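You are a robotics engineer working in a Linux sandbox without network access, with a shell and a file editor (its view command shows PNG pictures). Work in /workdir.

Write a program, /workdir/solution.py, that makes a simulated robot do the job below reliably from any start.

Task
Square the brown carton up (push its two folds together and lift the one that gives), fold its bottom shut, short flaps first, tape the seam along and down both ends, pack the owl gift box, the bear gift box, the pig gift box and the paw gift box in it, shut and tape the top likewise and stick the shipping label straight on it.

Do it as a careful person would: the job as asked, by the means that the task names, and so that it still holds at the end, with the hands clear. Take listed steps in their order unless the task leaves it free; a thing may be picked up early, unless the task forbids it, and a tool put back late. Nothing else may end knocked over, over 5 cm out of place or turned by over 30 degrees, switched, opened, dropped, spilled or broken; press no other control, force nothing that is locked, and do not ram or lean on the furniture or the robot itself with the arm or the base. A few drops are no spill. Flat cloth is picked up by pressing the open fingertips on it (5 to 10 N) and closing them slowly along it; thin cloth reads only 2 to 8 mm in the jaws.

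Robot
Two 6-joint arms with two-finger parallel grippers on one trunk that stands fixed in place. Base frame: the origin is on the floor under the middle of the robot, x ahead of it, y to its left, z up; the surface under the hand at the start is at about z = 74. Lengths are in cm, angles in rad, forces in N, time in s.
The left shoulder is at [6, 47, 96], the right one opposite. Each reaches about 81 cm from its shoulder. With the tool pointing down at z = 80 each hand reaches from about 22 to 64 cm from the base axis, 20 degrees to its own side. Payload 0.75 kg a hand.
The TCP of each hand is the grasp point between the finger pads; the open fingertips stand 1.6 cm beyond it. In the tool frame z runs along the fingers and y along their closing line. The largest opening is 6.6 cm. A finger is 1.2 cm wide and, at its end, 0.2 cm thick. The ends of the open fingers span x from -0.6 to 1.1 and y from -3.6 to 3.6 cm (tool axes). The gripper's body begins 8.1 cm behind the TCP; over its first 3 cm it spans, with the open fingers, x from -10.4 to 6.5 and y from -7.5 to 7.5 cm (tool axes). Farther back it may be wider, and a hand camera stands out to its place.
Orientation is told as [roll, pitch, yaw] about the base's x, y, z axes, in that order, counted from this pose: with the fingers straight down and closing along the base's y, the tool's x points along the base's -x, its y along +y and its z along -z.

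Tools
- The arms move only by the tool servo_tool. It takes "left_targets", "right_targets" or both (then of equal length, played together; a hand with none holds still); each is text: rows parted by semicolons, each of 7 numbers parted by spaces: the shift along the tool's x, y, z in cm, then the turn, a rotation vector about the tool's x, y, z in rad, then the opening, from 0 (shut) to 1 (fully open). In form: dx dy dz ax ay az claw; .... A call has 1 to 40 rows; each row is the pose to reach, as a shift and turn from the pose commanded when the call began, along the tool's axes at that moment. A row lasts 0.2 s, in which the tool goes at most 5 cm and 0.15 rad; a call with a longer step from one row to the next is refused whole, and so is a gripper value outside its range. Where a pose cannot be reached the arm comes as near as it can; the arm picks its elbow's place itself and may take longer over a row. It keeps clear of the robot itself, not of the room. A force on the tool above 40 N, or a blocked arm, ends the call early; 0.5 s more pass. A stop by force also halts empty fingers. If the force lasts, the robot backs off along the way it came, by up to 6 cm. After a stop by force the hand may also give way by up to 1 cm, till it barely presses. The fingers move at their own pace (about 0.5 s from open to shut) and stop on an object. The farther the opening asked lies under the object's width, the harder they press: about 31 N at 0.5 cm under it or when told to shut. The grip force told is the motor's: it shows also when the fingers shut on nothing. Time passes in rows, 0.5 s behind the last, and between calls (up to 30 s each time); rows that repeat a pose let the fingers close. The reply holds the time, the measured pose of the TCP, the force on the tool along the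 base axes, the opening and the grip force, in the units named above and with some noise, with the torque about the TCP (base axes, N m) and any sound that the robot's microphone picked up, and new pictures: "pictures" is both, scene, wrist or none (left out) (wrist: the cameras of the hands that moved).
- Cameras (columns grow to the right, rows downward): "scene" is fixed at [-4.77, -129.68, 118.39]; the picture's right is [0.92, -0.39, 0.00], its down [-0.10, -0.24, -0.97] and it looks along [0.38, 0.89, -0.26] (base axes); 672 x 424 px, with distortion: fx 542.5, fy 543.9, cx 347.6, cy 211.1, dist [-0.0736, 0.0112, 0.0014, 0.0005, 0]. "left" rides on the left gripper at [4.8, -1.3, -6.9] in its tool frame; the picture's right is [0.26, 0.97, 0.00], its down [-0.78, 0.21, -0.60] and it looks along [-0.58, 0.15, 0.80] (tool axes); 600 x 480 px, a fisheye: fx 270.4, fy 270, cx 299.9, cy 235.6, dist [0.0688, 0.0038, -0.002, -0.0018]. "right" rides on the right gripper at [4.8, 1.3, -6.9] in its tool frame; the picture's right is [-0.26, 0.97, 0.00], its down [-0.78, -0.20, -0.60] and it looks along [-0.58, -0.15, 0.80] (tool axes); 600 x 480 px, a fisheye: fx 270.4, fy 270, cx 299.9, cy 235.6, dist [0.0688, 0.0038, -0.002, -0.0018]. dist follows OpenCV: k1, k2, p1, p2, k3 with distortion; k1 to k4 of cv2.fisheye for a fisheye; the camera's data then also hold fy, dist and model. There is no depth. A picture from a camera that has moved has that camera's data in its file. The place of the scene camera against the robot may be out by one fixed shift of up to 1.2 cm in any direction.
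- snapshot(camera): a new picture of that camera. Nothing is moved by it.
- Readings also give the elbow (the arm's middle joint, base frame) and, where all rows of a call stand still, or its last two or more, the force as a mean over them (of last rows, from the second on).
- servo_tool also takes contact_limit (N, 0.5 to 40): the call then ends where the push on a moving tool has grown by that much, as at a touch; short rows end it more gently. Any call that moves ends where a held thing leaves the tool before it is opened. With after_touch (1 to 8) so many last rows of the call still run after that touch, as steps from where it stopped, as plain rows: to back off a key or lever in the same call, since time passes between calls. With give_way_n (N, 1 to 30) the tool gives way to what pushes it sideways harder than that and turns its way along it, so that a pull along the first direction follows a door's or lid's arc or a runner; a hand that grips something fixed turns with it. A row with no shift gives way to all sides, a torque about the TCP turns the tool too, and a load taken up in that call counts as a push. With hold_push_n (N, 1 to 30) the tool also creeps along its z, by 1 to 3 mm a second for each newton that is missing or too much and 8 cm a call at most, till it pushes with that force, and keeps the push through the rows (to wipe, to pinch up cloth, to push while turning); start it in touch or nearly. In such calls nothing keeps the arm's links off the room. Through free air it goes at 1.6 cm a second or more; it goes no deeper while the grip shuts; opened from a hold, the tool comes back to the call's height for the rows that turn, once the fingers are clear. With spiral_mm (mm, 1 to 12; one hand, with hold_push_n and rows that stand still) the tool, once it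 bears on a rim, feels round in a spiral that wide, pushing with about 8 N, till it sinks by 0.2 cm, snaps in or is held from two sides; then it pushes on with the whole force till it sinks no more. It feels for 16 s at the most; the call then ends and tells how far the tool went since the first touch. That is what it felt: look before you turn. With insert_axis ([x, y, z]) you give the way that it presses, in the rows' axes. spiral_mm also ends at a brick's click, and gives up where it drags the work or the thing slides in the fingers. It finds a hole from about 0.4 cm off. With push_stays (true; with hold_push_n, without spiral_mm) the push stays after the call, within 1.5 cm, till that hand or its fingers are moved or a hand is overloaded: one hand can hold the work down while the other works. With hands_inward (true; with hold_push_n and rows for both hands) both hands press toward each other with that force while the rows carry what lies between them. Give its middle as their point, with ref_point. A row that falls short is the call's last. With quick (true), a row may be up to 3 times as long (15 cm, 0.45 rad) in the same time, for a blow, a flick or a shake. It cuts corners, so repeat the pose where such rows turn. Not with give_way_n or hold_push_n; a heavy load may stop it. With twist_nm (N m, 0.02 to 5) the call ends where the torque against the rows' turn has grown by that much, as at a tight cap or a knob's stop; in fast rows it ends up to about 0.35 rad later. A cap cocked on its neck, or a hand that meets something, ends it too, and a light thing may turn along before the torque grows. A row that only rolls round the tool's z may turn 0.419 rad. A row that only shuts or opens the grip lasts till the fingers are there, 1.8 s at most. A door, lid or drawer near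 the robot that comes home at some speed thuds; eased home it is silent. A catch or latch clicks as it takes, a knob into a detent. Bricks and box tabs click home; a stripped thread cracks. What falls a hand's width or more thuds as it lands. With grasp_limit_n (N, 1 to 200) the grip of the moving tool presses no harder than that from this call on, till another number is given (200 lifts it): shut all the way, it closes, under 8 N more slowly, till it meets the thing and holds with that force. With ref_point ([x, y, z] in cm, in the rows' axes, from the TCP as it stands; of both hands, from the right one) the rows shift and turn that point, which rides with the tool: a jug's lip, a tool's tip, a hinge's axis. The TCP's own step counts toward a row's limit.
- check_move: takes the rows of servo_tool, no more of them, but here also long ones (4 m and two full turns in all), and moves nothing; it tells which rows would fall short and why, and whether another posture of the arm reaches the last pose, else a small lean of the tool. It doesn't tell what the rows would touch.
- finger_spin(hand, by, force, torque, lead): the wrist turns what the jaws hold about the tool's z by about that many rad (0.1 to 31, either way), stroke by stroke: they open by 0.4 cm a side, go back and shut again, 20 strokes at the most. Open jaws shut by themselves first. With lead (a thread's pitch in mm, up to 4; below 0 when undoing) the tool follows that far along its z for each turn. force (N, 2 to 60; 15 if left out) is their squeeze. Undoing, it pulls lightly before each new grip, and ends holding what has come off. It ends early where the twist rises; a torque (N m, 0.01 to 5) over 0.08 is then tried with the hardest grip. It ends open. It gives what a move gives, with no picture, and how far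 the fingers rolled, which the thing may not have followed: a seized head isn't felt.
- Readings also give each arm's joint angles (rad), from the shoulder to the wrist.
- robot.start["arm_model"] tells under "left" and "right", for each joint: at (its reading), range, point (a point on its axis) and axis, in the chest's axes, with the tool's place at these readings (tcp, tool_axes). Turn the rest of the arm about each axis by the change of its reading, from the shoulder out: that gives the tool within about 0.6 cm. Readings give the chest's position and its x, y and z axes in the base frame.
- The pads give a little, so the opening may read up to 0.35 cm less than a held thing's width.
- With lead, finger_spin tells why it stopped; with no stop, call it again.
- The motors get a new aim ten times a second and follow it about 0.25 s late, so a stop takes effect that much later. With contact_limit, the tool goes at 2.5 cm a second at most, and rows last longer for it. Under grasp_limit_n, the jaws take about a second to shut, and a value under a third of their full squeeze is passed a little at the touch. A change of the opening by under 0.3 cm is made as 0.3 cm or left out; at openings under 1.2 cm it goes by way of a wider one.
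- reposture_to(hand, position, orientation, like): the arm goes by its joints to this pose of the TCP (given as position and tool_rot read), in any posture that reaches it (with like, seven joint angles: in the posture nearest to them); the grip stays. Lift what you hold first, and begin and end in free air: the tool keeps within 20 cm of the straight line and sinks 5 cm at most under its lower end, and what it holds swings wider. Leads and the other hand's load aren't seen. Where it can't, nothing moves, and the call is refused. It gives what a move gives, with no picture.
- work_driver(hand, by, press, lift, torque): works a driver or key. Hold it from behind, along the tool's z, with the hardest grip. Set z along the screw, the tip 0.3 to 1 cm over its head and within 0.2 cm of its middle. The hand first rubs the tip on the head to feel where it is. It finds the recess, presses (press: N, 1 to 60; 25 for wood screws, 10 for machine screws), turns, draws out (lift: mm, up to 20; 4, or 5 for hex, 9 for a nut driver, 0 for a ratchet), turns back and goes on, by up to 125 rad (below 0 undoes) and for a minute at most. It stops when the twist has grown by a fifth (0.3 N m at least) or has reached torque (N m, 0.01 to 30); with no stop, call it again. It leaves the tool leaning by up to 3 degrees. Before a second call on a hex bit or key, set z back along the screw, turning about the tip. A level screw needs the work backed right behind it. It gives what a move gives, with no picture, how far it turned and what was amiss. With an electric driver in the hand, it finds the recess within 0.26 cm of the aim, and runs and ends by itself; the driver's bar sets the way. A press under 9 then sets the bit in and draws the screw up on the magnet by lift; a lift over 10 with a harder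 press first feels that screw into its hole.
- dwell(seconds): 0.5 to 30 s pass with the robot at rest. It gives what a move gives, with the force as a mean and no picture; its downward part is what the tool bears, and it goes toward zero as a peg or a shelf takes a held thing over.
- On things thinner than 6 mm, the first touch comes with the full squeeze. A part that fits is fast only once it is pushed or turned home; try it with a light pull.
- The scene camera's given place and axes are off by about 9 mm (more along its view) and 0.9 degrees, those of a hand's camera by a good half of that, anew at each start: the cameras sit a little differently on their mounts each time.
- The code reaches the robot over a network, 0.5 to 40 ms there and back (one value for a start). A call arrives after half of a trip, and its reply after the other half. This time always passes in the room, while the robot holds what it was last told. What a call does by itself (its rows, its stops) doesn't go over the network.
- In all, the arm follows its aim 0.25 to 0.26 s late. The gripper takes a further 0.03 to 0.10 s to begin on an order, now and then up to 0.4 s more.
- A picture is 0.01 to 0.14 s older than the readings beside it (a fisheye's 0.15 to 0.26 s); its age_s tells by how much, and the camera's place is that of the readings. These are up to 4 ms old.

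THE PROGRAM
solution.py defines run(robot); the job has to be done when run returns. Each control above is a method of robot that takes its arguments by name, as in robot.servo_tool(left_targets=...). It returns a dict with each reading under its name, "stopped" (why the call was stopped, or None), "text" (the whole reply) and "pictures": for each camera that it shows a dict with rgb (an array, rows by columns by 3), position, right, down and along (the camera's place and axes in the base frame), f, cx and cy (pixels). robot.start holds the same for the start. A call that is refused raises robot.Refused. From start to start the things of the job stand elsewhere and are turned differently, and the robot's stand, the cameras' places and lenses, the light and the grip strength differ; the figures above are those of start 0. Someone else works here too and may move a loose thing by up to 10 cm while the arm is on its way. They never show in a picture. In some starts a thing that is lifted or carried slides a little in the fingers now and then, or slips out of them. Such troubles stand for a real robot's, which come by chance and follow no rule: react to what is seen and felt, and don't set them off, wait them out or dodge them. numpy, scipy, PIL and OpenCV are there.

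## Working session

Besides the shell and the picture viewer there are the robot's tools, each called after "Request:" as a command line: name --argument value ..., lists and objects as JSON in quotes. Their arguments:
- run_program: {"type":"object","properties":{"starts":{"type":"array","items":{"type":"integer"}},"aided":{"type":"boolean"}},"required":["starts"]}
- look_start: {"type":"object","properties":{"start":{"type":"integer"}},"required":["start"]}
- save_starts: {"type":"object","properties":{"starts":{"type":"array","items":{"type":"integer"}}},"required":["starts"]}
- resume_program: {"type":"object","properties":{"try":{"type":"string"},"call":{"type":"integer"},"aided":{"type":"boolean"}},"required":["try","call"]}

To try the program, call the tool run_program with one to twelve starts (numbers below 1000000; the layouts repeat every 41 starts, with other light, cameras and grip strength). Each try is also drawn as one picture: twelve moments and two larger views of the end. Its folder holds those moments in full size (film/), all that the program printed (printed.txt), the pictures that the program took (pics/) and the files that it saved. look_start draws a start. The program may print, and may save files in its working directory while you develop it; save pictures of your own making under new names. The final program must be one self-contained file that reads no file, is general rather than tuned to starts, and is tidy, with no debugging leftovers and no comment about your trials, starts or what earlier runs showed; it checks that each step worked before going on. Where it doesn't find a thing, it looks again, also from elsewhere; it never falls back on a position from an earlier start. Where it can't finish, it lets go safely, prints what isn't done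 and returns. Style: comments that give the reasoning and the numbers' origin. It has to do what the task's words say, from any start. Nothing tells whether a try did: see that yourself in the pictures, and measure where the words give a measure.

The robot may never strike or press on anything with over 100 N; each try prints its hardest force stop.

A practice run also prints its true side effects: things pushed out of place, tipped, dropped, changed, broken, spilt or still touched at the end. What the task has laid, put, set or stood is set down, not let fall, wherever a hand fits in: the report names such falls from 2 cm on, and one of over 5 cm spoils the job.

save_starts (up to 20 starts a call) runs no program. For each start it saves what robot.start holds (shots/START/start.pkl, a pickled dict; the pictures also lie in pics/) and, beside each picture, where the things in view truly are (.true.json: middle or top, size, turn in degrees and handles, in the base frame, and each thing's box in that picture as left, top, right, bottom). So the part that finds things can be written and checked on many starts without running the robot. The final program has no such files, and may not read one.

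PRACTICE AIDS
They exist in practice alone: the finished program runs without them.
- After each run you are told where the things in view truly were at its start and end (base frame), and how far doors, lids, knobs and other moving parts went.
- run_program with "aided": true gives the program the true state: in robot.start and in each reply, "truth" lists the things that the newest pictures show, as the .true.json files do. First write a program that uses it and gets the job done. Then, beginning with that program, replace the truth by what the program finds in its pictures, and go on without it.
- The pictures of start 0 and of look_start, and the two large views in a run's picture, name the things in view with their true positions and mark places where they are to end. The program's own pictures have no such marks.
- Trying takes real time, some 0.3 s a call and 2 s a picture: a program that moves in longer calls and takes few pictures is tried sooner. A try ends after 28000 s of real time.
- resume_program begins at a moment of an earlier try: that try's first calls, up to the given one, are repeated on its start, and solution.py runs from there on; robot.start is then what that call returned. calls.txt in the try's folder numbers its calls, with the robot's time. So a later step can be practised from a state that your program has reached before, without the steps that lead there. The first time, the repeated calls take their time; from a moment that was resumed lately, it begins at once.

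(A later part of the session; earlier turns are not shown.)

View /workdir/tmp/a.png

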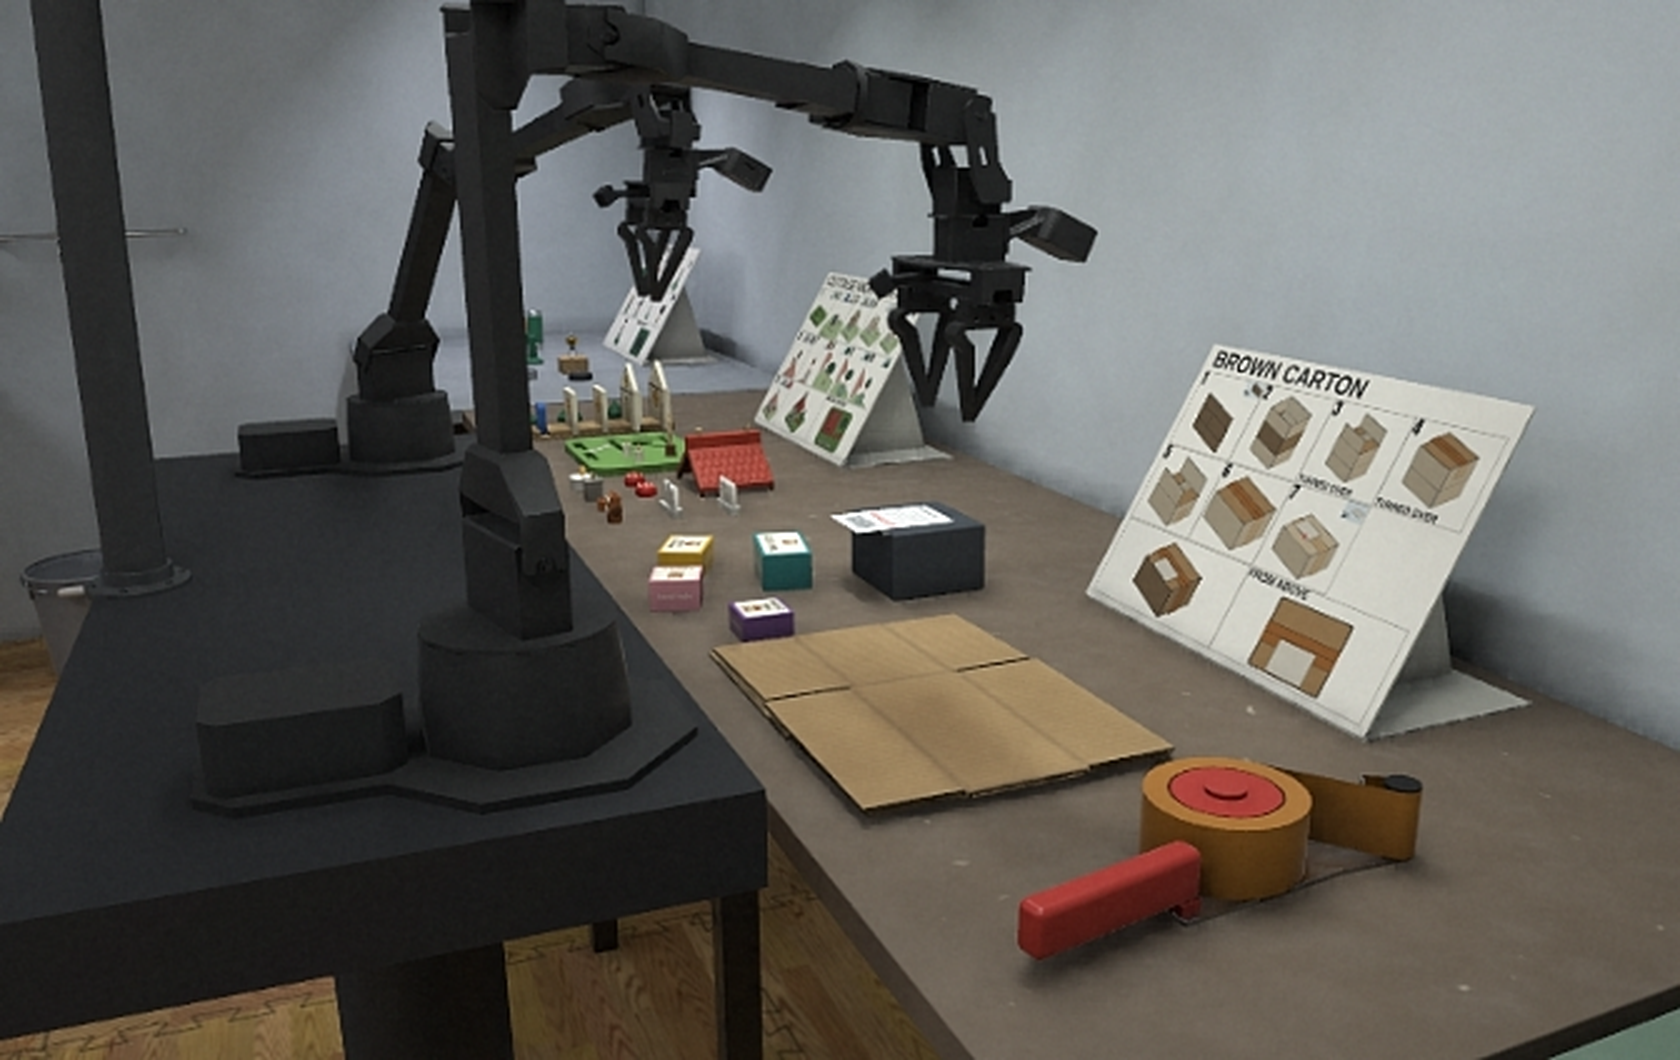

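View /workdir/tmp/b.png

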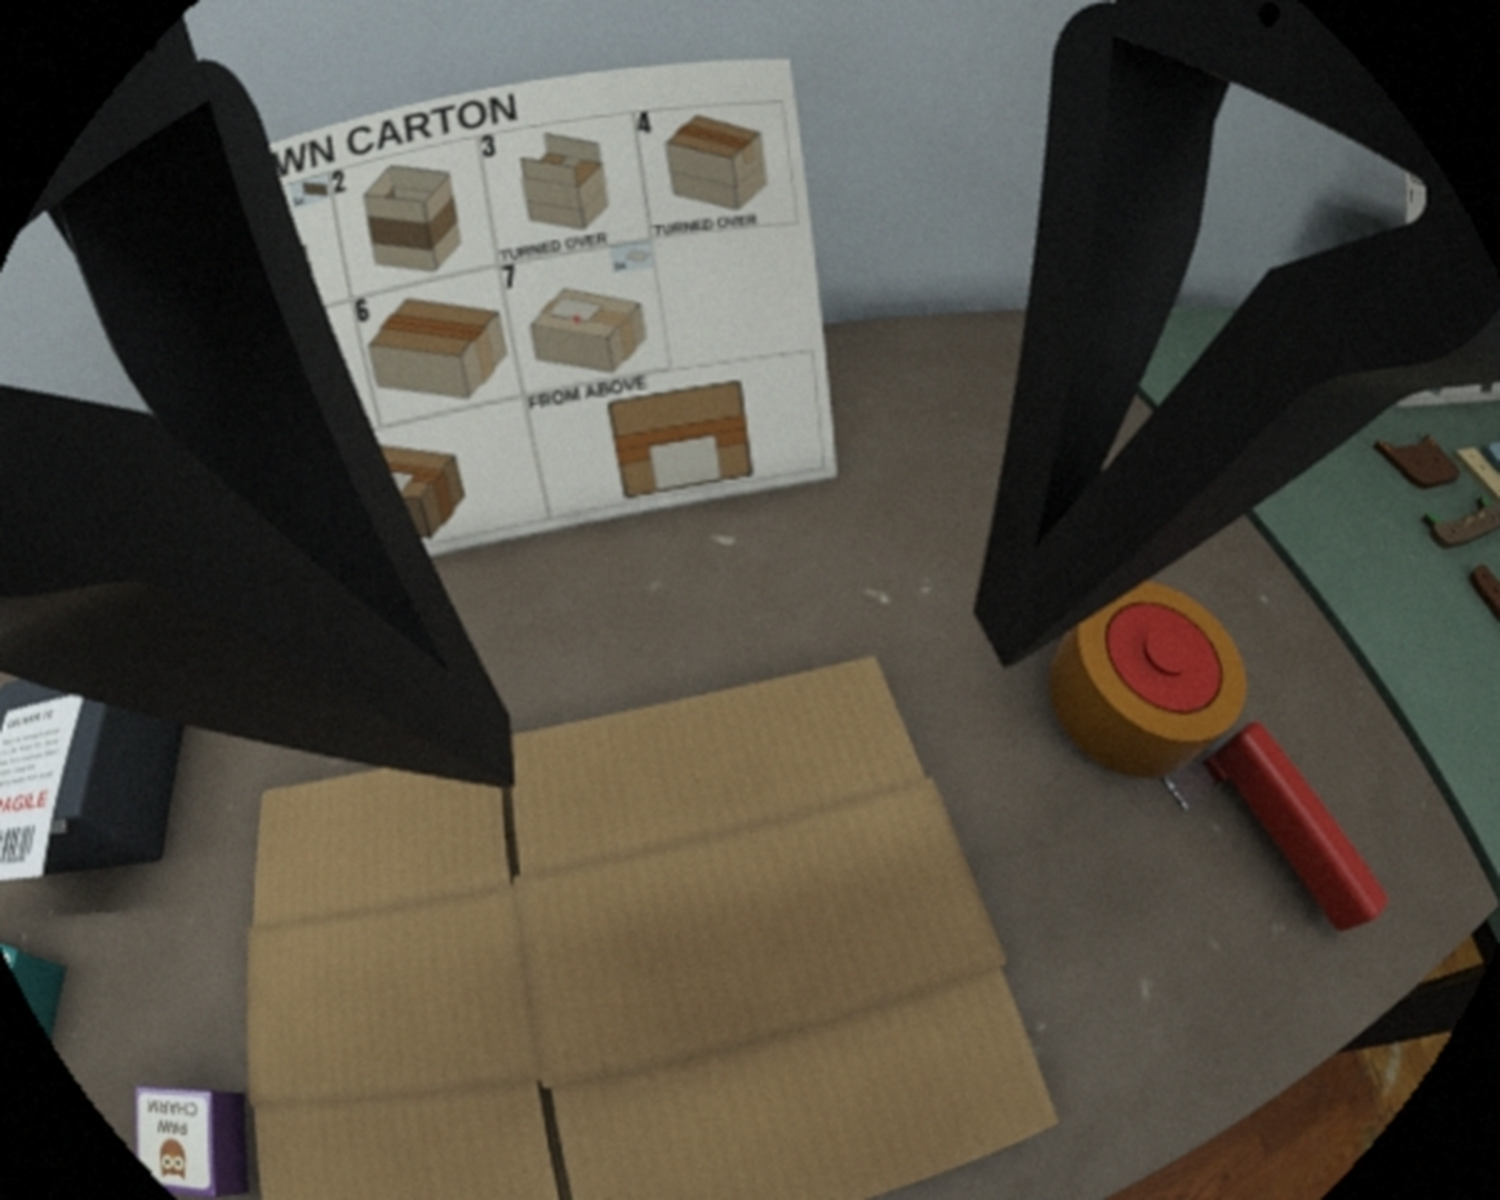

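Request:
save_starts --starts '[20,21,22,23,24,25,26,27,28,29,30,31,32,33,34,35,36,37,38,39]'

```text
shots/20: start.pkl, pics/000_scene.true.json, pics/000_right.true.json, pics/000_left.true.json
shots/21: start.pkl, pics/000_scene.true.json, pics/000_right.true.json, pics/000_left.true.json
shots/22: start.pkl, pics/000_scene.true.json, pics/000_right.true.json, pics/000_left.true.json
shots/23: start.pkl, pics/000_scene.true.json, pics/000_right.true.json, pics/000_left.true.json
shots/24: start.pkl, pics/000_scene.true.json, pics/000_right.true.json, pics/000_left.true.json
shots/25: start.pkl, pics/000_scene.true.json, pics/000_right.true.json, pics/000_left.true.json
shots/26: start.pkl, pics/000_scene.true.json, pics/000_right.true.json, pics/000_left.true.json
shots/27: start.pkl, pics/000_scene.true.json, pics/000_right.true.json, pics/000_left.true.json
shots/28: start.pkl, pics/000_scene.true.json, pics/000_right.true.json, pics/000_left.true.json
shots/29: start.pkl, pics/000_scene.true.json, pics/000_right.true.json, pics/000_left.true.json
shots/30: start.pkl, pics/000_scene.true.json, pics/000_right.true.json, pics/000_left.true.json
shots/31: start.pkl, pics/000_scene.true.json, pics/000_right.true.json, pics/000_left.true.json
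shots/32: start.pkl, pics/000_scene.true.json, pics/000_right.true.json, pics/000_left.true.json
shots/33: start.pkl, pics/000_scene.true.json, pics/000_right.true.json, pics/000_left.true.json
shots/34: start.pkl, pics/000_scene.true.json, pics/000_right.true.json, pics/000_left.true.json
shots/35: start.pkl, pics/000_scene.true.json, pics/000_right.true.json, pics/000_left.true.json
shots/36: start.pkl, pics/000_scene.true.json, pics/000_right.true.json, pics/000_left.true.json
shots/37: start.pkl, pics/000_scene.true.json, pics/000_right.true.json, pics/000_left.true.json
shots/38: start.pkl, pics/000_scene.true.json, pics/000_right.true.json, pics/000_left.true.json
shots/39: start.pkl, pics/000_scene.true.json, pics/000_right.true.json, pics/000_left.true.json
```

```bash
cd /workdir; python3 -c "
import numpy,scipy,cv2,PIL;print(numpy.__version__,scipy.__version__,cv2.__version__,PIL.__version__)
import importlib
for m in ['matplotlib','numba','sklearn','skimage']:
    try: importlib.import_module(m);print(m,'ok')
    except Exception as e: print(m,'no')
"; which gcc g++ cc
cat > tmp/dump.py <<'E'
import json,pickle,sys,os
import numpy as np
for i in range(41):
    if not os.path.exists(f'shots/{i}'): continue
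    T={}
    for c in ('scene','left','right'):
        for t in json.load(open(f'shots/{i}/pics/000_{c}.true.json'))['things']:
            T[t['name']]=t
    s=pickle.load(open(f'shots/{i}/start.pkl','rb'))
    c=T['brown carton inside']; y=np.radians(c['yaw']+90)
    ctr=np.array(c['top'][:2])+4.5*np.array([np.cos(y),np.sin(y)])
    g=T.get('red tape gun'); l=T.get('shipping label')
    print(i,'front',ctr.round(0),c['yaw']+90,c['top'][2],'lab',l and (l['centre'][:2],l['yaw']+90),'gun',g and (g['centre'],g['yaw'],g['handles']),'cam',s['pictures']['scene']['position'].round(0), s['chest position'][2], [n for n in T if not any(k in n for k in('gift','carton','label','gun'))])
E
python3 tmp/dump.py
```

```text
2.3.5 1.16.1 4.12.0 12.3.0
matplotlib no
numba no
sklearn no
skimage no
0 front [ 42. -23.] 0.0 82.3 lab ([53.5, 1.5], 0.0) gun None cam [  -5. -130.  118.] 96.01 []
1 front [ 42. -12.] -4.0 82.3 lab ([53.1, 19.8], 13.0) gun None cam [ -2. 104. 128.] 96.01 []
2 front [ 52. -18.] 0.0 82.3 lab ([63.5, 6.5], 0.0) gun None cam [ -10. -110.  128.] 96.01 []
3 front [ 41. -14.] -11.0 82.3 lab ([60.6, 5.4], 0.0) gun None cam [  11. -122.  129.] 96.01 []
4 front [ 44. -28.] 6.0 82.3 lab ([56.4, -0.1], -29.0) gun None cam [  6. -97. 125.] 96.01 []
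5 front [ 49. -14.] -34.0 82.3 lab ([57.2, 7.9], -6.0) gun None cam [  6.  69. 114.] 95.98 []
6 front [46. -8.] 18.0 82.3 lab ([56.4, 29.9], -21.0) gun None cam [ 10. -76. 121.] 96.0 []
7 front [ 42. -18.] 0.0 82.3 lab ([53.5, 6.5], 0.0) gun None cam [  19. -132.  113.] 95.98 []
8 front [ 44. -11.] -5.0 82.3 lab ([54.5, 17.5], -11.0) gun None cam [  8. -95. 105.] 95.99 []
9 front [ 50. -23.] -8.0 82.3 lab ([55.0, 1.4], -7.0) gun None cam [-10.  54. 114.] 95.99 []
10 front [ 42. -13.] 0.0 82.3 lab ([53.5, 11.5], 0.0) gun None cam [  -0. -121.  114.] 96.0 []
11 front [ 39. -22.] 24.0 82.3 lab ([43.2, 4.0], 6.0) gun None cam [ 13.  76. 123.] 95.99 []
12 front [ 46. -27.] 3.0 82.3 lab ([53.9, -4.2], -1.0) gun ([46.8, -64.6, 76.9], 33.0, [[39.9, -71.1, 76.9]]) cam [   0. -133.  123.] 96.01 []
13 front [ 36. -24.] 8.0 82.3 lab ([56.0, 1.1], 7.0) gun None cam [   0. -128.  115.] 96.01 []
14 front [ 42. -18.] 0.0 82.3 lab ([53.5, 6.5], 0.0) gun None cam [-16.  51. 119.] 96.0 []
15 front [ 46. -13.] 0.0 82.3 lab ([58.5, 11.5], 0.0) gun None cam [  22. -119.  139.] 96.0 []
16 front [41. -7.] -13.0 82.3 lab ([48.9, 24.8], 31.0) gun None cam [ 19. -89. 112.] 95.99 []
17 front [ 51. -20.] -40.0 82.3 lab ([48.6, 7.0], -19.0) gun None cam [-21.  48. 121.] 96.02 []
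18 front [ 46. -13.] 0.0 82.3 lab ([58.5, 11.5], 0.0) gun None cam [ -23. -140.  157.] 95.99 []
19 front [ 46. -13.] 0.0 82.3 lab ([58.5, 11.5], 0.0) gun None cam [ 23. -88. 115.] 95.99 []
20 front [ 42. -13.] 0.0 82.3 lab ([53.5, 11.5], 0.0) gun None cam [ 15. -88. 106.] 96.01 []
21 front [ 40. -17.] -15.0 82.3 lab ([56.2, 14.4], 10.0) gun None cam [  0. 103. 141.] 96.01 []
22 front [ 48. -23.] -8.0 82.3 lab ([53.1, -1.0], 31.0) gun None cam [-25.  47. 124.] 96.0 []
23 front [47. -9.] -30.0 82.3 lab ([59.9, 13.2], 14.0) gun None cam [  7.  70. 126.] 96.0 []
24 front [ 41. -14.] 9.0 82.3 lab ([57.7, 11.9], -30.0) gun None cam [ 17. 105. 130.] 95.98 []
25 front [ 46. -18.] 0.0 82.3 lab ([58.5, 6.5], 0.0) gun None cam [ 19. -96. 111.] 95.99 []
26 front [ 36. -28.] 0.0 82.3 lab ([48.5, -3.5], 0.0) gun None cam [  1. -98. 111.] 96.0 ['cottage roof', 'picket fence', 'little owl']
27 front [42. -9.] 0.0 82.3 lab ([55.5, 12.1], -7.0) gun None cam [  8.  73. 126.] 95.98 []
28 front [ 44. -10.] -20.0 82.3 lab ([54.7, 16.1], -8.0) gun None cam [   4. -113.  141.] 96.0 []
29 front [ 51. -18.] -1.0 82.3 lab ([55.1, 4.2], 14.0) gun None cam [ 20. -96. 107.] 96.01 []
30 front [ 42. -16.] 15.0 82.3 lab ([57.5, -0.6], 13.0) gun None cam [ 14. -99. 110.] 96.0 []
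31 front [ 40. -12.] -8.0 82.3 lab ([49.6, 15.4], 8.0) gun None cam [ 31. -84. 116.] 96.01 []
32 front [ 44. -13.] -15.0 82.3 lab ([53.0, 15.4], -4.0) gun None cam [ 21. -87. 107.] 96.0 []
33 front [44. -8.] 3.0 82.3 lab ([56.9, 24.3], -7.0) gun None cam [ 33.  90. 119.] 95.99 []
34 front [ 42. -29.] -15.0 82.3 lab ([53.8, -4.6], -27.0) gun None cam [-51.  60. 140.] 96.01 []
35 front [ 41. -17.] -17.0 82.3 lab ([58.4, 5.1], 19.0) gun None cam [   3. -123.  119.] 96.02 []
36 front [ 46. -19.] 9.0 82.3 lab ([51.8, 2.4], -8.0) gun None cam [ 20. -95. 114.] 96.0 []
37 front [ 39. -18.] 6.0 82.3 lab ([44.2, 5.4], 1.0) gun None cam [   8. -121.  139.] 96.01 []
38 front [ 44. -25.] 24.0 82.3 lab ([60.1, 3.2], -18.0) gun None cam [  19. -137.  117.] 96.0 []
39 front [43. -5.] -4.0 82.3 lab ([50.6, 19.5], 5.0) gun None cam [ 14.  20. 181.] 96.01 []which: no gcc in (/usr/local/sbin:/usr/local/bin:/usr/sbin:/usr/bin:/sbin:/bin)
which: no g++ in (/usr/local/sbin:/usr/local/bin:/usr/sbin:/usr/bin:/sbin:/bin)
which: no cc in (/usr/local/sbin:/usr/local/bin:/usr/sbin:/usr/bin:/sbin:/bin)
```

```bash
cd /workdir; python3 -c "
from PIL import Image
ids=[1,4,5,6,9,11,12,13,17,23,26,39]
W=Image.new('RGB',(672*3,424*4))
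for k,i in enumerate(ids):
    W.paste(Image.open(f'shots/{i}/pics/000_scene.png'),(672*(k%3),424*(k//3)))
W.save('tmp/a.png')
"
```

```text
(no output)
```

View /workdir/tmp/a.png

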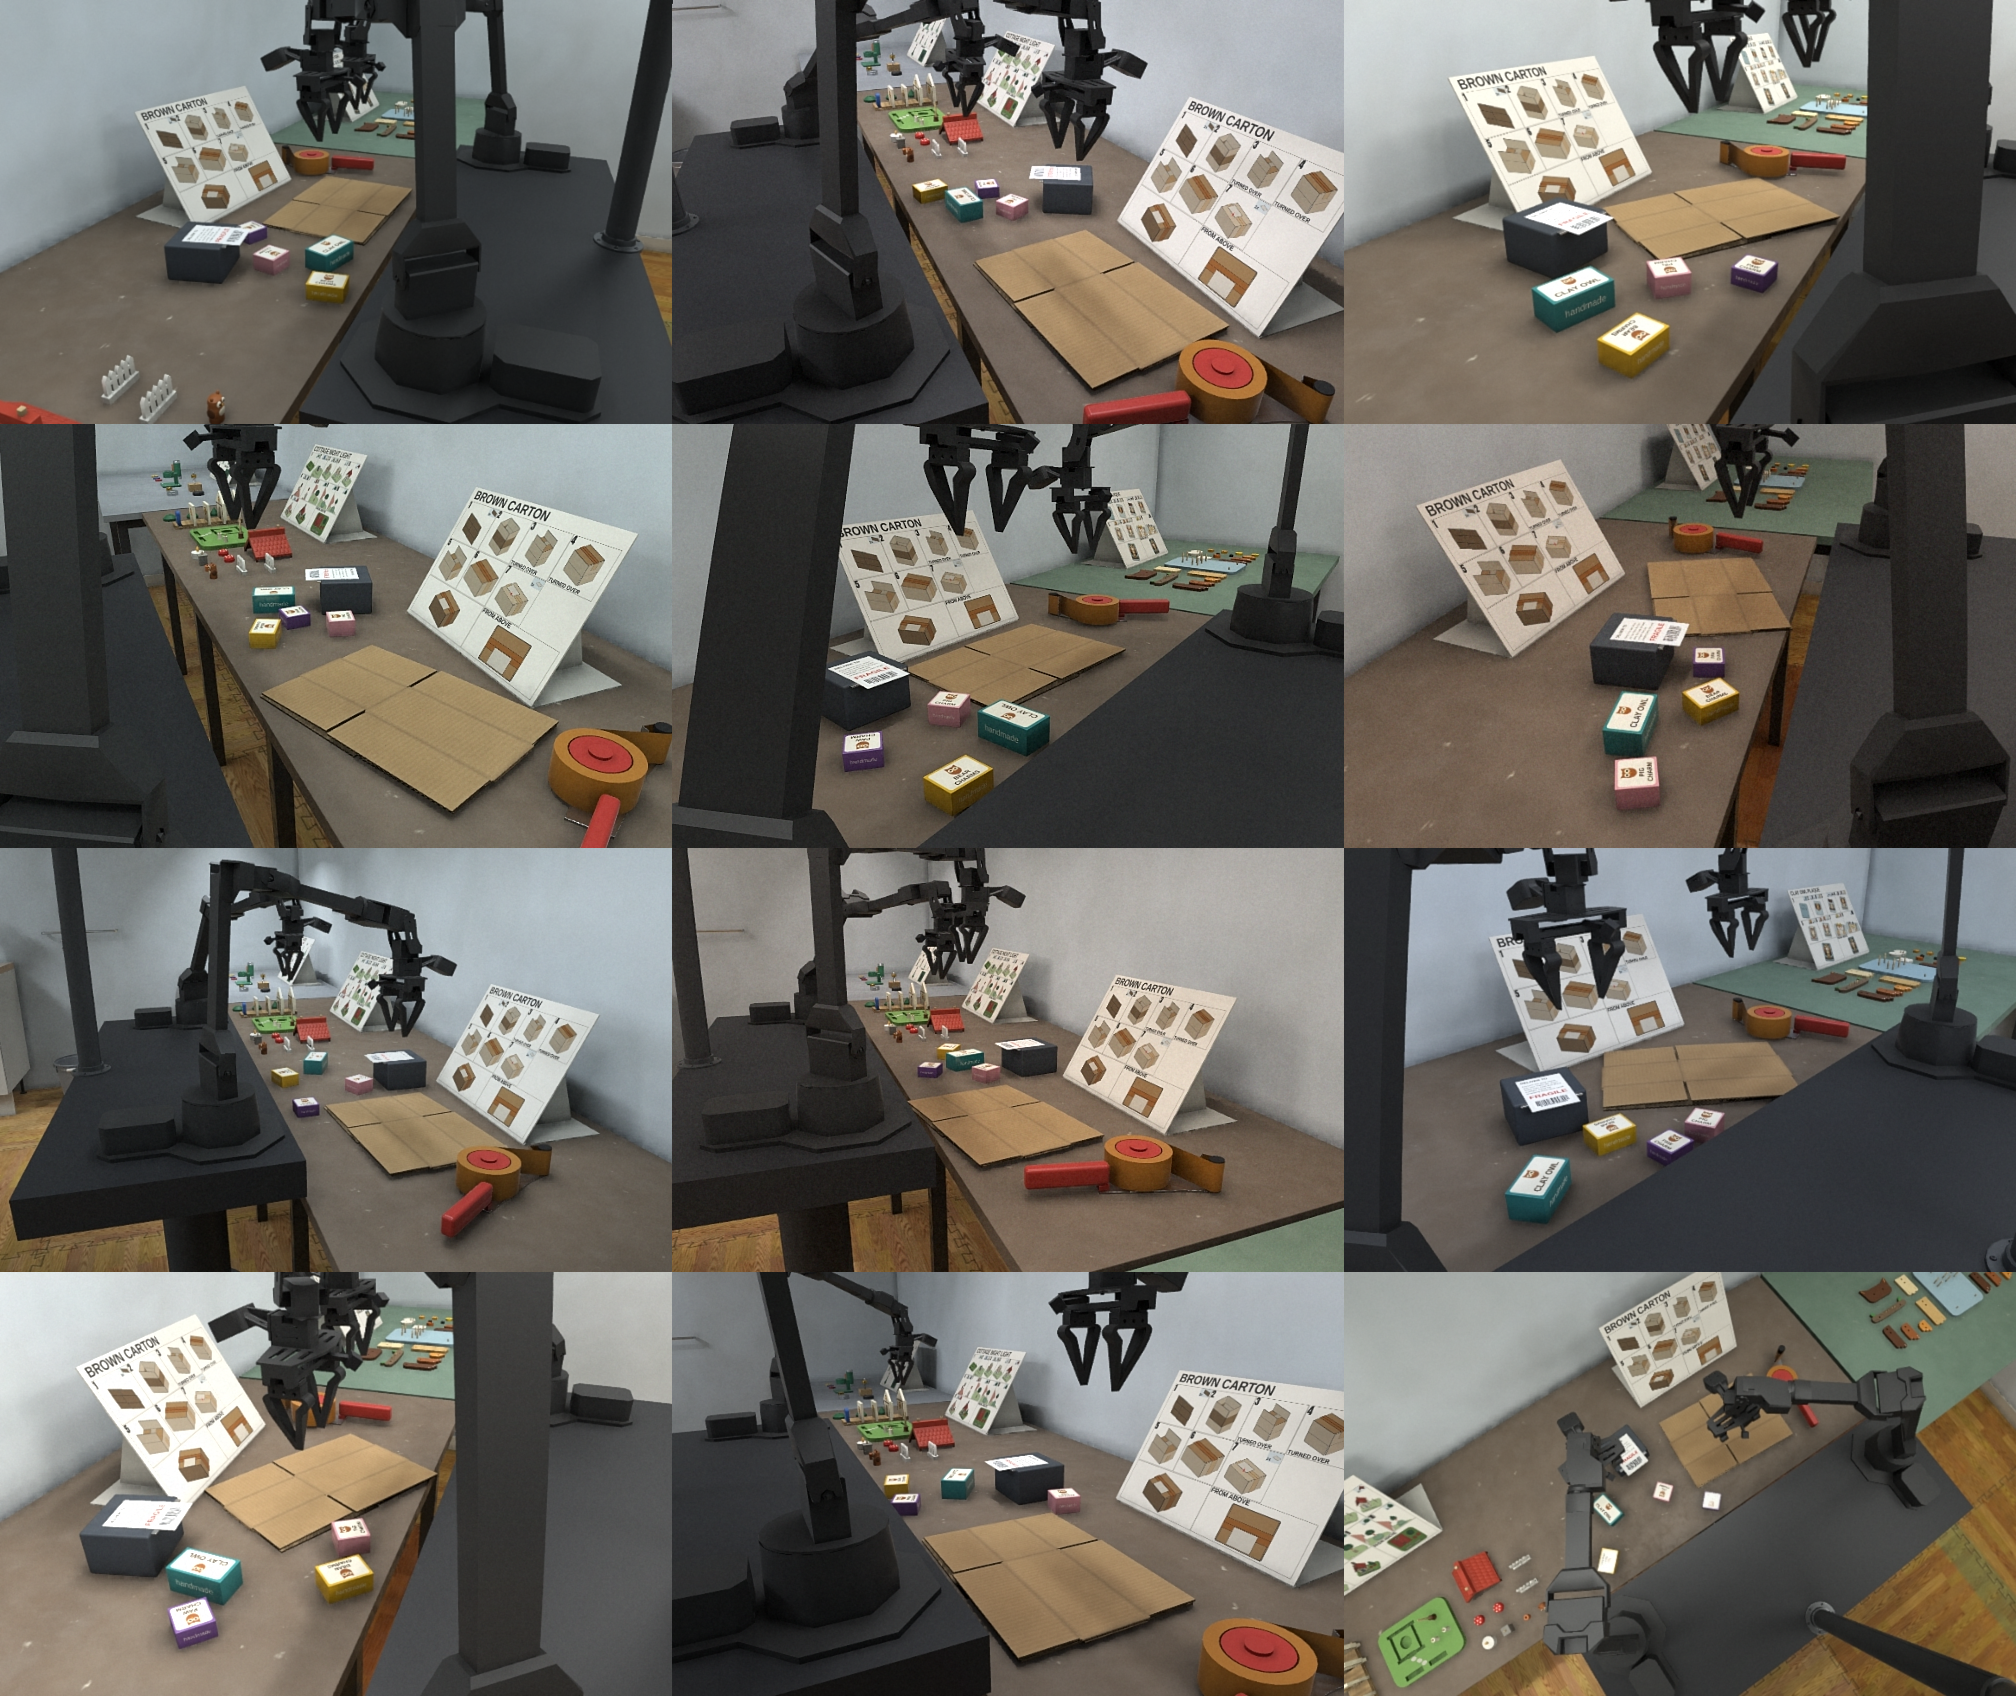

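```bash
cd /workdir; mkdir -p src exp; cat > src/a_base.py <<'E'
import numpy as np
import cv2
from scipy.spatial.transform import Rotation
from scipy.optimize import least_squares
from scipy import ndimage

X, Y, Z = np.eye(3)
TABLE = 74.0
DOWN = np.diag([-1.0, 1.0, -1.0])   # tool axes at orientation [0, 0, 0]
rad, deg, norm = np.radians, np.degrees, np.linalg.norm

def vec(*a):
    return np.array(a, float)

def unit(v):
    return np.asarray(v, float) / norm(v)

def rot(axis, angle):
    return cv2.Rodrigues(unit(axis) * float(angle))[0]

def rot_of(v):
    return cv2.Rodrigues(np.array(v, float))[0]

def rotvec(R):
    return Rotation.from_matrix(R).as_rotvec()

def pose(p=(0, 0, 0), R=None):
    T = np.eye(4)
    T[:3, 3] = p
    if R is not None:
        T[:3, :3] = R
    return T

def inv(T):
    return pose(-T[:3, :3].T @ T[:3, 3], T[:3, :3].T)

def apply(T, p):
    return np.asarray(p, float) @ T[:3, :3].T + T[:3, 3]

def shifted(T, d):
    return pose(T[:3, 3] + d, T[:3, :3])

def blend(A, B, s):
    return pose(A[:3, 3] + s * (B[:3, 3] - A[:3, 3]),
                A[:3, :3] @ rot_of(s * rotvec(A[:3, :3].T @ B[:3, :3])))

def gap(A, B):
    return norm(A[:3, 3] - B[:3, 3]), norm(rotvec(A[:3, :3].T @ B[:3, :3]))

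def axes(z, x=None, y=None):
    z = unit(z)
    if x is not None:
        y = unit(np.cross(z, x))
    else:
        y = unit(np.asarray(y, float) - z * np.dot(y, z))
    return np.column_stack([np.cross(y, z), y, z])

def heading(a):
    return vec(np.cos(a), np.sin(a), 0)

def wrap(a):
    return (a + np.pi) % (2 * np.pi) - np.pi

# ---- kinematics
SHOULDER = {'left': vec(6, 47, 96), 'right': vec(6, -47, 96)}
MIRROR = {'left': -1.0, 'right': 1.0}
UPPER, BEND, FORE, HAND = np.hypot(30, 6), np.arctan2(6, 30), 30.0, 19.97
Q_LO = vec(-3.054, -1.815, 0.2, -3.054, -1.832, -3.054)
Q_HI = vec(3.054, 1.221, 3.106, 3.054, 2.199, 3.054)
FLANGE = rot(Y, -np.pi / 2) @ DOWN

def fk(side, q):
    m = MIRROR[side]
    R1 = rot(Z, m * q[0])
    elbow = SHOULDER[side] + R1 @ rot(Y, q[1]) @ vec(6, 0, 30)
    R3 = R1 @ rot(Y, q[1] + q[2] - np.pi / 2)
    wrist = elbow + FORE * R3[:, 0]
    R = R3 @ rot(X, m * q[3]) @ rot(Y, q[4]) @ rot(X, m * q[5]) @ FLANGE
    return pose(wrist + HAND * R[:, 2], R), elbow, wrist

def ik(side, T, flip=False):
    m = MIRROR[side]
    w = T[:3, 3] - HAND * T[:3, 2] - SHOULDER[side]
    d = norm(w)
    c = (d * d - UPPER ** 2 - FORE ** 2) / (2 * UPPER * FORE)
    if abs(c) > 1:
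        return None
    e = np.arccos(c)
    yaw = np.arctan2(w[1], w[0])
    lean = np.arctan2(np.hypot(w[0], w[1]), w[2]) - np.arctan2(FORE * np.sin(e), UPPER + FORE * c)
    R3 = rot(Z, yaw) @ rot(Y, lean + e - np.pi / 2)
    W = R3.T @ T[:3, :3] @ FLANGE.T
    s = -1.0 if flip else 1.0
    b = s * np.arccos(np.clip(W[0, 0], -1, 1))
    a = np.arctan2(s * W[1, 0], -s * W[2, 0])
    g = np.arctan2(s * W[0, 1], s * W[0, 2])
    return vec(m * yaw, lean - BEND, e + BEND, m * a, b, m * g)

def in_range(q, margin=0.0):
    return q is not None and bool(np.all(q > Q_LO + margin) and np.all(q < Q_HI - margin))

# ---- cameras
class View:
    def __init__(self, pic):
        self.rgb = pic['rgb']
        R = np.column_stack([pic['right'], pic['down'], pic['along']])
        u, _, vt = np.linalg.svd(R)
        self.T = pose(pic['position'], u @ vt)
        self.f = vec(pic['f'], pic.get('fy', pic['f']))
        self.c = vec(pic['cx'], pic['cy'])
        self.k = np.array(pic.get('dist', [0] * 5), float)
        self.fish = pic.get('model') == 'fisheye'

    def project(self, P, T=None):
        p = apply(inv(self.T if T is None else T), P)
        k = self.k
        if self.fish:
            r = np.hypot(p[..., 0], p[..., 1]) + 1e-9
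            t = np.minimum(np.arctan2(r, p[..., 2]), 1.5)
            t2 = t * t
            d = t * (1 + t2 * (k[0] + t2 * (k[1] + t2 * (k[2] + t2 * k[3]))))
            return p[..., :2] * (d / r)[..., None] * self.f + self.c
        x, y = (p[..., i] / np.maximum(p[..., 2], 1e-3) for i in (0, 1))
        r2 = np.minimum(x * x + y * y, 2.0)
        g = 1 + r2 * (k[0] + r2 * (k[1] + r2 * k[4]))
        return np.stack([x * g + 2 * k[2] * x * y + k[3] * (r2 + 2 * x * x),
                         y * g + k[2] * (r2 + 2 * y * y) + 2 * k[3] * x * y], -1) * self.f + self.c

    def rays(self, px, T=None):
        px = np.asarray(px, float)
        n = (px - self.c) / self.f
        k = self.k
        if self.fish:
            d = np.hypot(n[..., 0], n[..., 1]) + 1e-9
            t = np.linspace(0, 1.5, 300)
            t2 = t * t
            t = np.interp(d, t * (1 + t2 * (k[0] + t2 * (k[1] + t2 * (k[2] + t2 * k[3])))), t)
            r = np.concatenate([n * (np.sin(t) / d)[..., None], np.cos(t)[..., None]], -1)
        else:
            u = cv2.undistortPoints(n.reshape(-1, 1, 2), np.eye(3), k).reshape(n.shape)
            r = np.concatenate([u, np.ones_like(u[..., :1])], -1)
            r /= norm(r, axis=-1, keepdims=True)
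        return r @ (self.T if T is None else T)[:3, :3].T

    def on_level(self, px, z):
        r = self.rays(px)
        return self.T[:3, 3] + r * ((z - self.T[2, 3]) / r[..., 2:3])
E
cat > src/b_rig0.py <<'E'
import pickle, time
SIDES = ('left', 'right')
class Rig:
    def __init__(self, robot):
        self.robot = robot
        self.log = []
        self.n = 0
        self.take(robot.start)
        self.cmd = dict(self.now)
        self.claw = {s: min(1.0, self.reply[s + '_width'] / 6.6) if self.reply[s + '_finger_force'] < 3 else 0.0 for s in SIDES}

    def take(self, r):
        self.reply = r
        self.now = {s: pose(r[s + '_position'], Rotation.from_euler('xyz', r[s + '_tool_rot']).as_matrix() @ DOWN) for s in SIDES}
        self.q = {s: np.delete(r[s + '_joint angles'], 2) for s in SIDES}
        self.truth = {t['name']: t for t in (r.get('truth') or [])} if not isinstance(r.get('truth'), dict) else {t['name']: t for t in r['truth']['things']}

    def play(self, tracks, **kw):
        """tracks: side -> list of (pose, claw), one a row."""
        n = len(next(iter(tracks.values())))
        pics = kw.pop('pictures', None)
        for i in range(0, n, 40):
            args = dict(kw)
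            if pics and i + 40 >= n:
                args['pictures'] = pics
            for s, tr in tracks.items():
                rows = []
                for T, c in tr[i:i + 40]:
                    D = inv(self.cmd[s]) @ T
                    rows.append(' '.join('%.4f' % v for v in (*D[:3, 3], *rotvec(D[:3, :3]), c)))
                args[s + '_targets'] = '; '.join(rows)
            t0 = time.time()
            r = self.robot.servo_tool(**args)
            self.n += 1
            self.take(r)
            for s, tr in tracks.items():
                self.cmd[s], self.claw[s] = tr[i:i + 40][-1]
                e = self.now[s][:3, 3] - self.cmd[s][:3, 3]
                print(f"#{self.n} t={r['t']:.1f} ({time.time()-t0:.1f}s) {s[0]} p={self.now[s][:3,3].round(1)} e={e.round(2)} er={deg(rotvec(self.now[s][:3,:3] @ self.cmd[s][:3,:3].T)).round(1)} F={r[s+'_wrist_force']} w={r[s+'_width']} g={r[s+'_finger_force']}")
            self.log.append(dict(n=self.n, reply=r, cmd=dict(self.cmd), claw=dict(self.claw)))
            if r['stopped']:
                print('   STOPPED', r['stopped'])
                for s in tracks:
                    self.cmd[s] = self.now[s]
                return False
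        return True

    def move(self, left=None, right=None, lc=None, rc=None, v=15.0, w=0.6, hold=0, **kw):
        goal = {s: (T if isinstance(T, list) else [T if T is not None else self.cmd[s]], c) for s, T, c in (('left', left, lc), ('right', right, rc)) if T is not None or c is not None}
        m = max(len(g[0]) for g in goal.values())
        tracks = {s: [] for s in goal}
        at = {s: self.cmd[s] for s in goal}
        for k in range(m):
            to = {s: g[0][min(k, len(g[0]) - 1)] for s, g in goal.items()}
            n = max(1, *(int(np.ceil(max(gap(at[s], to[s])[0] / (0.2 * v), gap(at[s], to[s])[1] / (0.2 * w)) - 1e-6)) for s in goal))
            for s, g in goal.items():
                c = self.claw[s] if g[1] is None else g[1]
                tracks[s] += [(blend(at[s], to[s], (i + 1) / n), c) for i in range(n)]
            at = to
        for s in tracks:
            tracks[s] += [tracks[s][-1]] * hold
        return self.play(tracks, **kw)

    def snap(self, cam):
        t0 = time.time()
        r = self.robot.snapshot(camera=cam)
        self.n += 1
        self.log.append(dict(n=self.n, reply=r, cmd=dict(self.cmd), claw=dict(self.claw)))
        tr = r.get('truth') or []
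        self.truth = {t['name']: t for t in (tr['things'] if isinstance(tr, dict) else tr)}
        print(f'#{self.n} snap {cam} ({time.time()-t0:.1f}s)')
        return View(r['pictures'][cam])

def run(robot):
    np.set_printoptions(suppress=True, linewidth=200)
    rig = Rig(robot)
    try:
        main(rig)
    finally:
        pickle.dump(rig.log, open('log.pkl', 'wb'))
E
cat > exp/e1.py <<'E'
def main(g):
    import os
    print(os.getcwd(), os.listdir('.'))
    print([a for a in dir(g.robot) if not a.startswith('_')])
    # look at the tape gun from above and from around
    c = vec(42, -66, 77)
    for az, el, d in [(-30, 90, 25), (-30, 90, 16), (-90, 55, 20), (20, 50, 20), (-140, 55, 22)]:
        look = heading(rad(az)) * np.cos(rad(el)) - Z * np.sin(rad(el))
        T = pose(R=axes(look, x=-heading(rad(az)) - Z * 0.01))
        T[:3, 3] = c - d * look - T[:3, :3] @ vec(4.8, 1.3, -6.9)
        print(az, el, ik('right', T))
        g.move(right=T)
        g.snap('right')
        print(g.truth.get('red tape gun'))
    print(g.log[-1]['reply'].keys())
    print(g.log[-1]['reply']['text'])
    print(g.log[-2]['reply']['text'])
    print(g.robot.check_move(right_targets='0 0 0 0 0 0 1; 0 0 -90 0 0 0 1'))
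    g.move(right=pose([40, -56, 85], DOWN), rc=0)
    g.move(right=pose([40, -56, 72], DOWN), contact_limit=5)
    print(g.reply['text'])
    g.move(right=g.cmd['right'], hold=2)
    g.move(right=pose([40, -56, 85], DOWN), pictures='both')
E
cat > mk.sh <<'E'
#!/bin/bash
cd /workdir; cat src/a_base.py src/b_rig0.py "$@" > solution.py; python3 -m py_compile solution.py
E
chmod +x mk.sh; ./mk.sh exp/e1.py; python3 -c "
from solution import *
import pickle
s=pickle.load(open('shots/0/start.pkl','rb'))
for side in SIDES:
    q=np.delete(s['arm_model'][side]['at'],2); T,e,w=fk(side,q); print(T.round(4),e,w,q,ik(side,T))
    q=vec(.3,.2,1.2,.7,-.9,1.1); print(ik(side,fk(side,q)[0],True))
"
```

```text
[[-9.99900e-01  6.20000e-03 -8.60000e-03  2.85691e+01]
 [ 6.00000e-03  9.99900e-01  1.38000e-02  3.79750e+00]
 [ 8.60000e-03  1.38000e-02 -9.99900e-01  1.07325e+02]
 [ 0.00000e+00  0.00000e+00  0.00000e+00  1.00000e+00]] [ 15.38782253  29.05042294 118.92774458] [ 28.73999585   3.52098164 127.29237812] [1.08891e+00 5.26220e-01 7.62010e-01 1.22000e-03 1.86960e+00 1.08315e+00] [1.08891e+00 5.26220e-01 7.62010e-01 1.22000e-03 1.86960e+00 1.08315e+00]
[ 0.3  0.2  1.2  0.7 -0.9  1.1]
[[-9.999000e-01 -2.900000e-03 -1.630000e-02  4.046060e+01]
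 [-2.800000e-03  1.000000e+00 -6.100000e-03 -3.866770e+01]
 [ 1.630000e-02 -6.100000e-03 -9.998000e-01  1.022125e+02]
 [ 0.000000e+00  0.000000e+00  0.000000e+00  1.000000e+00]] [ 11.87109445 -45.57313536 125.9915706 ] [ 40.78622942 -38.54582831 122.17949434] [ 2.38410e-01  1.40000e-03  1.69681e+00 -2.09000e-03  1.46067e+00
  2.35790e-01] [ 2.38410e-01  1.40000e-03  1.69681e+00 -2.09000e-03  1.46067e+00
  2.35790e-01]
[ 0.3  0.2  1.2  0.7 -0.9  1.1]
```

Request:
run_program --starts '[0]' --aided true

```text
start 0: the program ran to its end; ended at 28 s after 15 calls; force stops 0; side effects: none; picture: runs/003_start0/film.png
truly, at the start (base frame, cm): owl gift box middle [43.1, 8.4, 76.1], turned -102.0 degrees; brown carton inside top [37.0, -23.0, 82.3], turned -90.0 degrees; bear gift box middle [34.1, 15.7, 75.6], turned -117.0 degrees; pig gift box middle [29.8, 4.2, 75.7], turned 160.0 degrees; paw gift box middle [34.9, -8.5, 75.4], turned 88.0 degrees; shipping label middle [53.5, 1.5, 81.5], turned -90.0 degrees; brown carton back wall middle [41.5, -39.0, 75.1], turned to 178.0 degrees (shut 90.0, open 0.0); brown carton right wall middle [41.5, -42.0, 74.5], turned to 2.0 degrees (shut 90.0, open 0.0); brown carton back bottom flap middle [32.4, -39.0, 75.1], turned to 0.0 degrees (shut 90.0, open 0.0); brown carton back top flap middle [50.6, -39.0, 75.1], turned to 0.0 degrees (shut 90.0, open 0.0); brown carton right bottom flap middle [32.8, -42.0, 74.5], turned to -0.0 degrees (shut 90.0, open 0.0); brown carton right top flap middle [50.2, -42.0, 74.5], turned to -0.0 degrees (shut 90.0, open 0.0); brown carton front bottom flap middle [32.4, -23.0, 74.2], turned to 0.0 degrees (shut 90.0, open 0.0); brown carton left wall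 middle [41.5, -20.0, 74.8], turned to 2.0 degrees (shut 90.0, open 0.0); brown carton front top flap middle [50.6, -23.0, 74.2], turned to 0.0 degrees (shut 90.0, open 0.0); brown carton left bottom flap middle [32.8, -20.0, 74.8], turned to 0.0 degrees (shut 90.0, open 0.0)
truly, at the end (base frame, cm): owl gift box middle [43.1, 8.4, 76.1], turned -102.0 degrees; brown carton inside top [37.0, -23.0, 82.3], turned -90.0 degrees; bear gift box middle [34.1, 15.7, 75.6], turned -117.0 degrees; pig gift box middle [29.8, 4.2, 75.7], turned 160.0 degrees; paw gift box middle [34.9, -8.5, 75.4], turned 88.0 degrees; shipping label middle [53.5, 1.5, 81.5], turned -90.0 degrees; red tape gun middle [44.4, -66.1, 76.9], turned 10.0 degrees; brown carton right wall middle [41.5, -42.0, 74.5], turned to 2.0 degrees (shut 90.0, open 0.0); brown carton right bottom flap middle [32.8, -42.0, 74.5], turned to -0.0 degrees (shut 90.0, open 0.0); brown carton back wall middle [41.5, -39.0, 75.1], turned to 178.0 degrees (shut 90.0, open 0.0); brown carton right top flap middle [50.2, -42.0, 74.5], turned to -0.0 degrees (shut 90.0, open 0.0); brown carton back bottom flap middle [32.4, -39.0, 75.1], turned to 0.0 degrees (shut 90.0, open 0.0); brown carton back top flap middle [50.6, -39.0, 75.1], turned to 0.0 degrees (shut 90.0, open 0.0); brown carton front bottom flap middle [32.4, -23.0, 74.2], turned to 0.0 degrees (shut 90.0, open 0.0); brown carton left wall middle [41.5, -20.0, 74.8], turned to 2.0 degrees (shut 90.0, open 0.0); brown carton left bottom flap middle [32.8, -20.0, 74.8], turned to 0.0 degrees (shut 90.0, open 0.0)
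truly, parts that move: brown carton back wall turns from 90 (shut) to 0 (open) degrees: 178 at the start, 178 to 178 on the way, 178 at the end; brown carton right wall turns from 90 (shut) to 0 (open) degrees: 2 at the start, 2 to 2 on the way, 2 at the end; brown carton back bottom flap turns from 90 (shut) to 0 (open) degrees: 0 at the start, 0 to 0 on the way, 0 at the end; brown carton back top flap turns from 90 (shut) to 0 (open) degrees: 0 at the start, 0 to 0 on the way, 0 at the end; brown carton right bottom flap turns from 90 (shut) to 0 (open) degrees: -0 at the start, -0 to -0 on the way, -0 at the end; brown carton right top flap turns from 90 (shut) to 0 (open) degrees: -0 at the start, -0 to -0 on the way, -0 at the end; brown carton front bottom flap turns from 90 (shut) to 0 (open) degrees: 0 at the start, 0 to 0 on the way, 0 at the end; brown carton left wall turns from 90 (shut) to 0 (open) degrees: 2 at the start, 2 to 2 on the way, 2 at the end
': [32.8, -42.0, 74.5], 'handles': [[29.5, -39.4, 74.4]], 'moves': 'turns', 'axis': [0.0, 1.0, -0.03], 'pivot': [36.8, -42.0, 74.5], 'now': -0.0, 'shut_open': [90.0, 0.0]}, {'name': 'brown carton back bottom flap', 'centre': [32.4, -39.0, 75.1], 'handles': [[29.1, -42.6, 75.1]], 'moves': 'turns', 'axis': [0.0, -1.0, 0.0], 'pivot': [36.4, -39.0, 75.1], 'now': 0.0, 'shut_open': [90.0, 0.0]}, {'name': 'label feeder', 'centre': [56.1, 1.5, 77.7], 'size': [12.0, 11.8, 7.5], 'yaw': -90.0, 'tilt': 0, 'foot_top_z': [74.0, 81.5]}, {'name': 'brown carton left bottom flap', 'centre': [32.8, -20.0, 74.8], 'handles': [[29.5, -22.6, 74.9]], 'moves': 'turns', 'axis': [0.0, -1.0, 0.03], 'pivot': [36.8, -20.0, 74.8], 'now': 0.0, 'shut_open': [90.0, 0.0]}, {'name': 'brown carton left wall', 'centre': [41.5, -20.0, 74.8], 'moves':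 'turns', 'axis': [-1.0, 0.0, 0.0], 'pivot': [41.5, -28.0, 74.9], 'now': 2.0, 'shut_open': [90.0, 0.0]}], 'pictures': {}}
#11 t=20.9 (2.7s) r p=[ 40.5 -55.9  85.4] e=[0.48 0.13 0.36] er=[ 0.  -0.8  0.2] F=[-0.1, -0.2, 1.5] w=0.0 g=24.8
#12 t=25.8 (2.9s) r p=[ 40.5 -56.   75.6] e=[0.5  0.01 3.59] er=[ 0.1 -0.8 -0.1] F=[-1.4, 0.1, 6.5] w=0.0 g=24.2
   STOPPED stopped in row 5 (right hand): the force on the tool changed by as much as was asked; the commanded pose now lies on the row's line, as far along as the tool got
t: 25.8
left_position: [28.59, 3.78, 107.23]
left_tool_rot: [0.012, 0.007, -0.005]
left_wrist_force: [1.4, -1.7, 2.3]
left_wrist_torque: [0.07, 0.07, 0.0]
left_width: 6.61
left_finger_force: 0.0
left_joint angles: [1.089, 0.525, 0.0, 0.766, 0.002, 1.864, 1.084]
left_elbow: [15.39, 29.11, 119.0]
right_position: [40.5, -55.99, 75.59]
right_tool_rot: [0.002, -0.014, -0.002]
right_wrist_force: [-1.4, 0.1, 6.5]
right_wrist_torque: [0.02, 0.08, -0.03]
right_width: 0.0
right_finger_force: 24.2
right_joint angles: [-0.258, 0.454, 0.0, 2.089, 0.01, 0.586, -0.265]
right_elbow: [23.9, -51.7, 120.29]
right joints allow a turn about the tool's z of: [3.316, -2.793]
chest position: [-0.01, 0.01, 96.01]
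chest axes: [[1.0, 0.0, 0.0002], [0.0, 1.0, -0.0002], [-0.0002, 0.0002, 1.0]]
stopped in row 5 (right hand): the force on the tool changed by as much as was asked; the commanded pose now lies on the row's line, as far along as the tool got
#13 t=26.9 (1.0s) r p=[ 40.5 -56.   75.6] e=[0. 0. 0.] er=[0. 0. 0.] F=[-1.3, 0.7, 7.0] w=0.0 g=24.3
#14 t=28.2 (1.8s) r p=[ 39.5 -55.8  84.4] e=[-0.51  0.22 -0.65] er=[ 0.5  1.1 -0. ] F=[0.1, 0.6, -1.3] w=0.0 g=24.1
```

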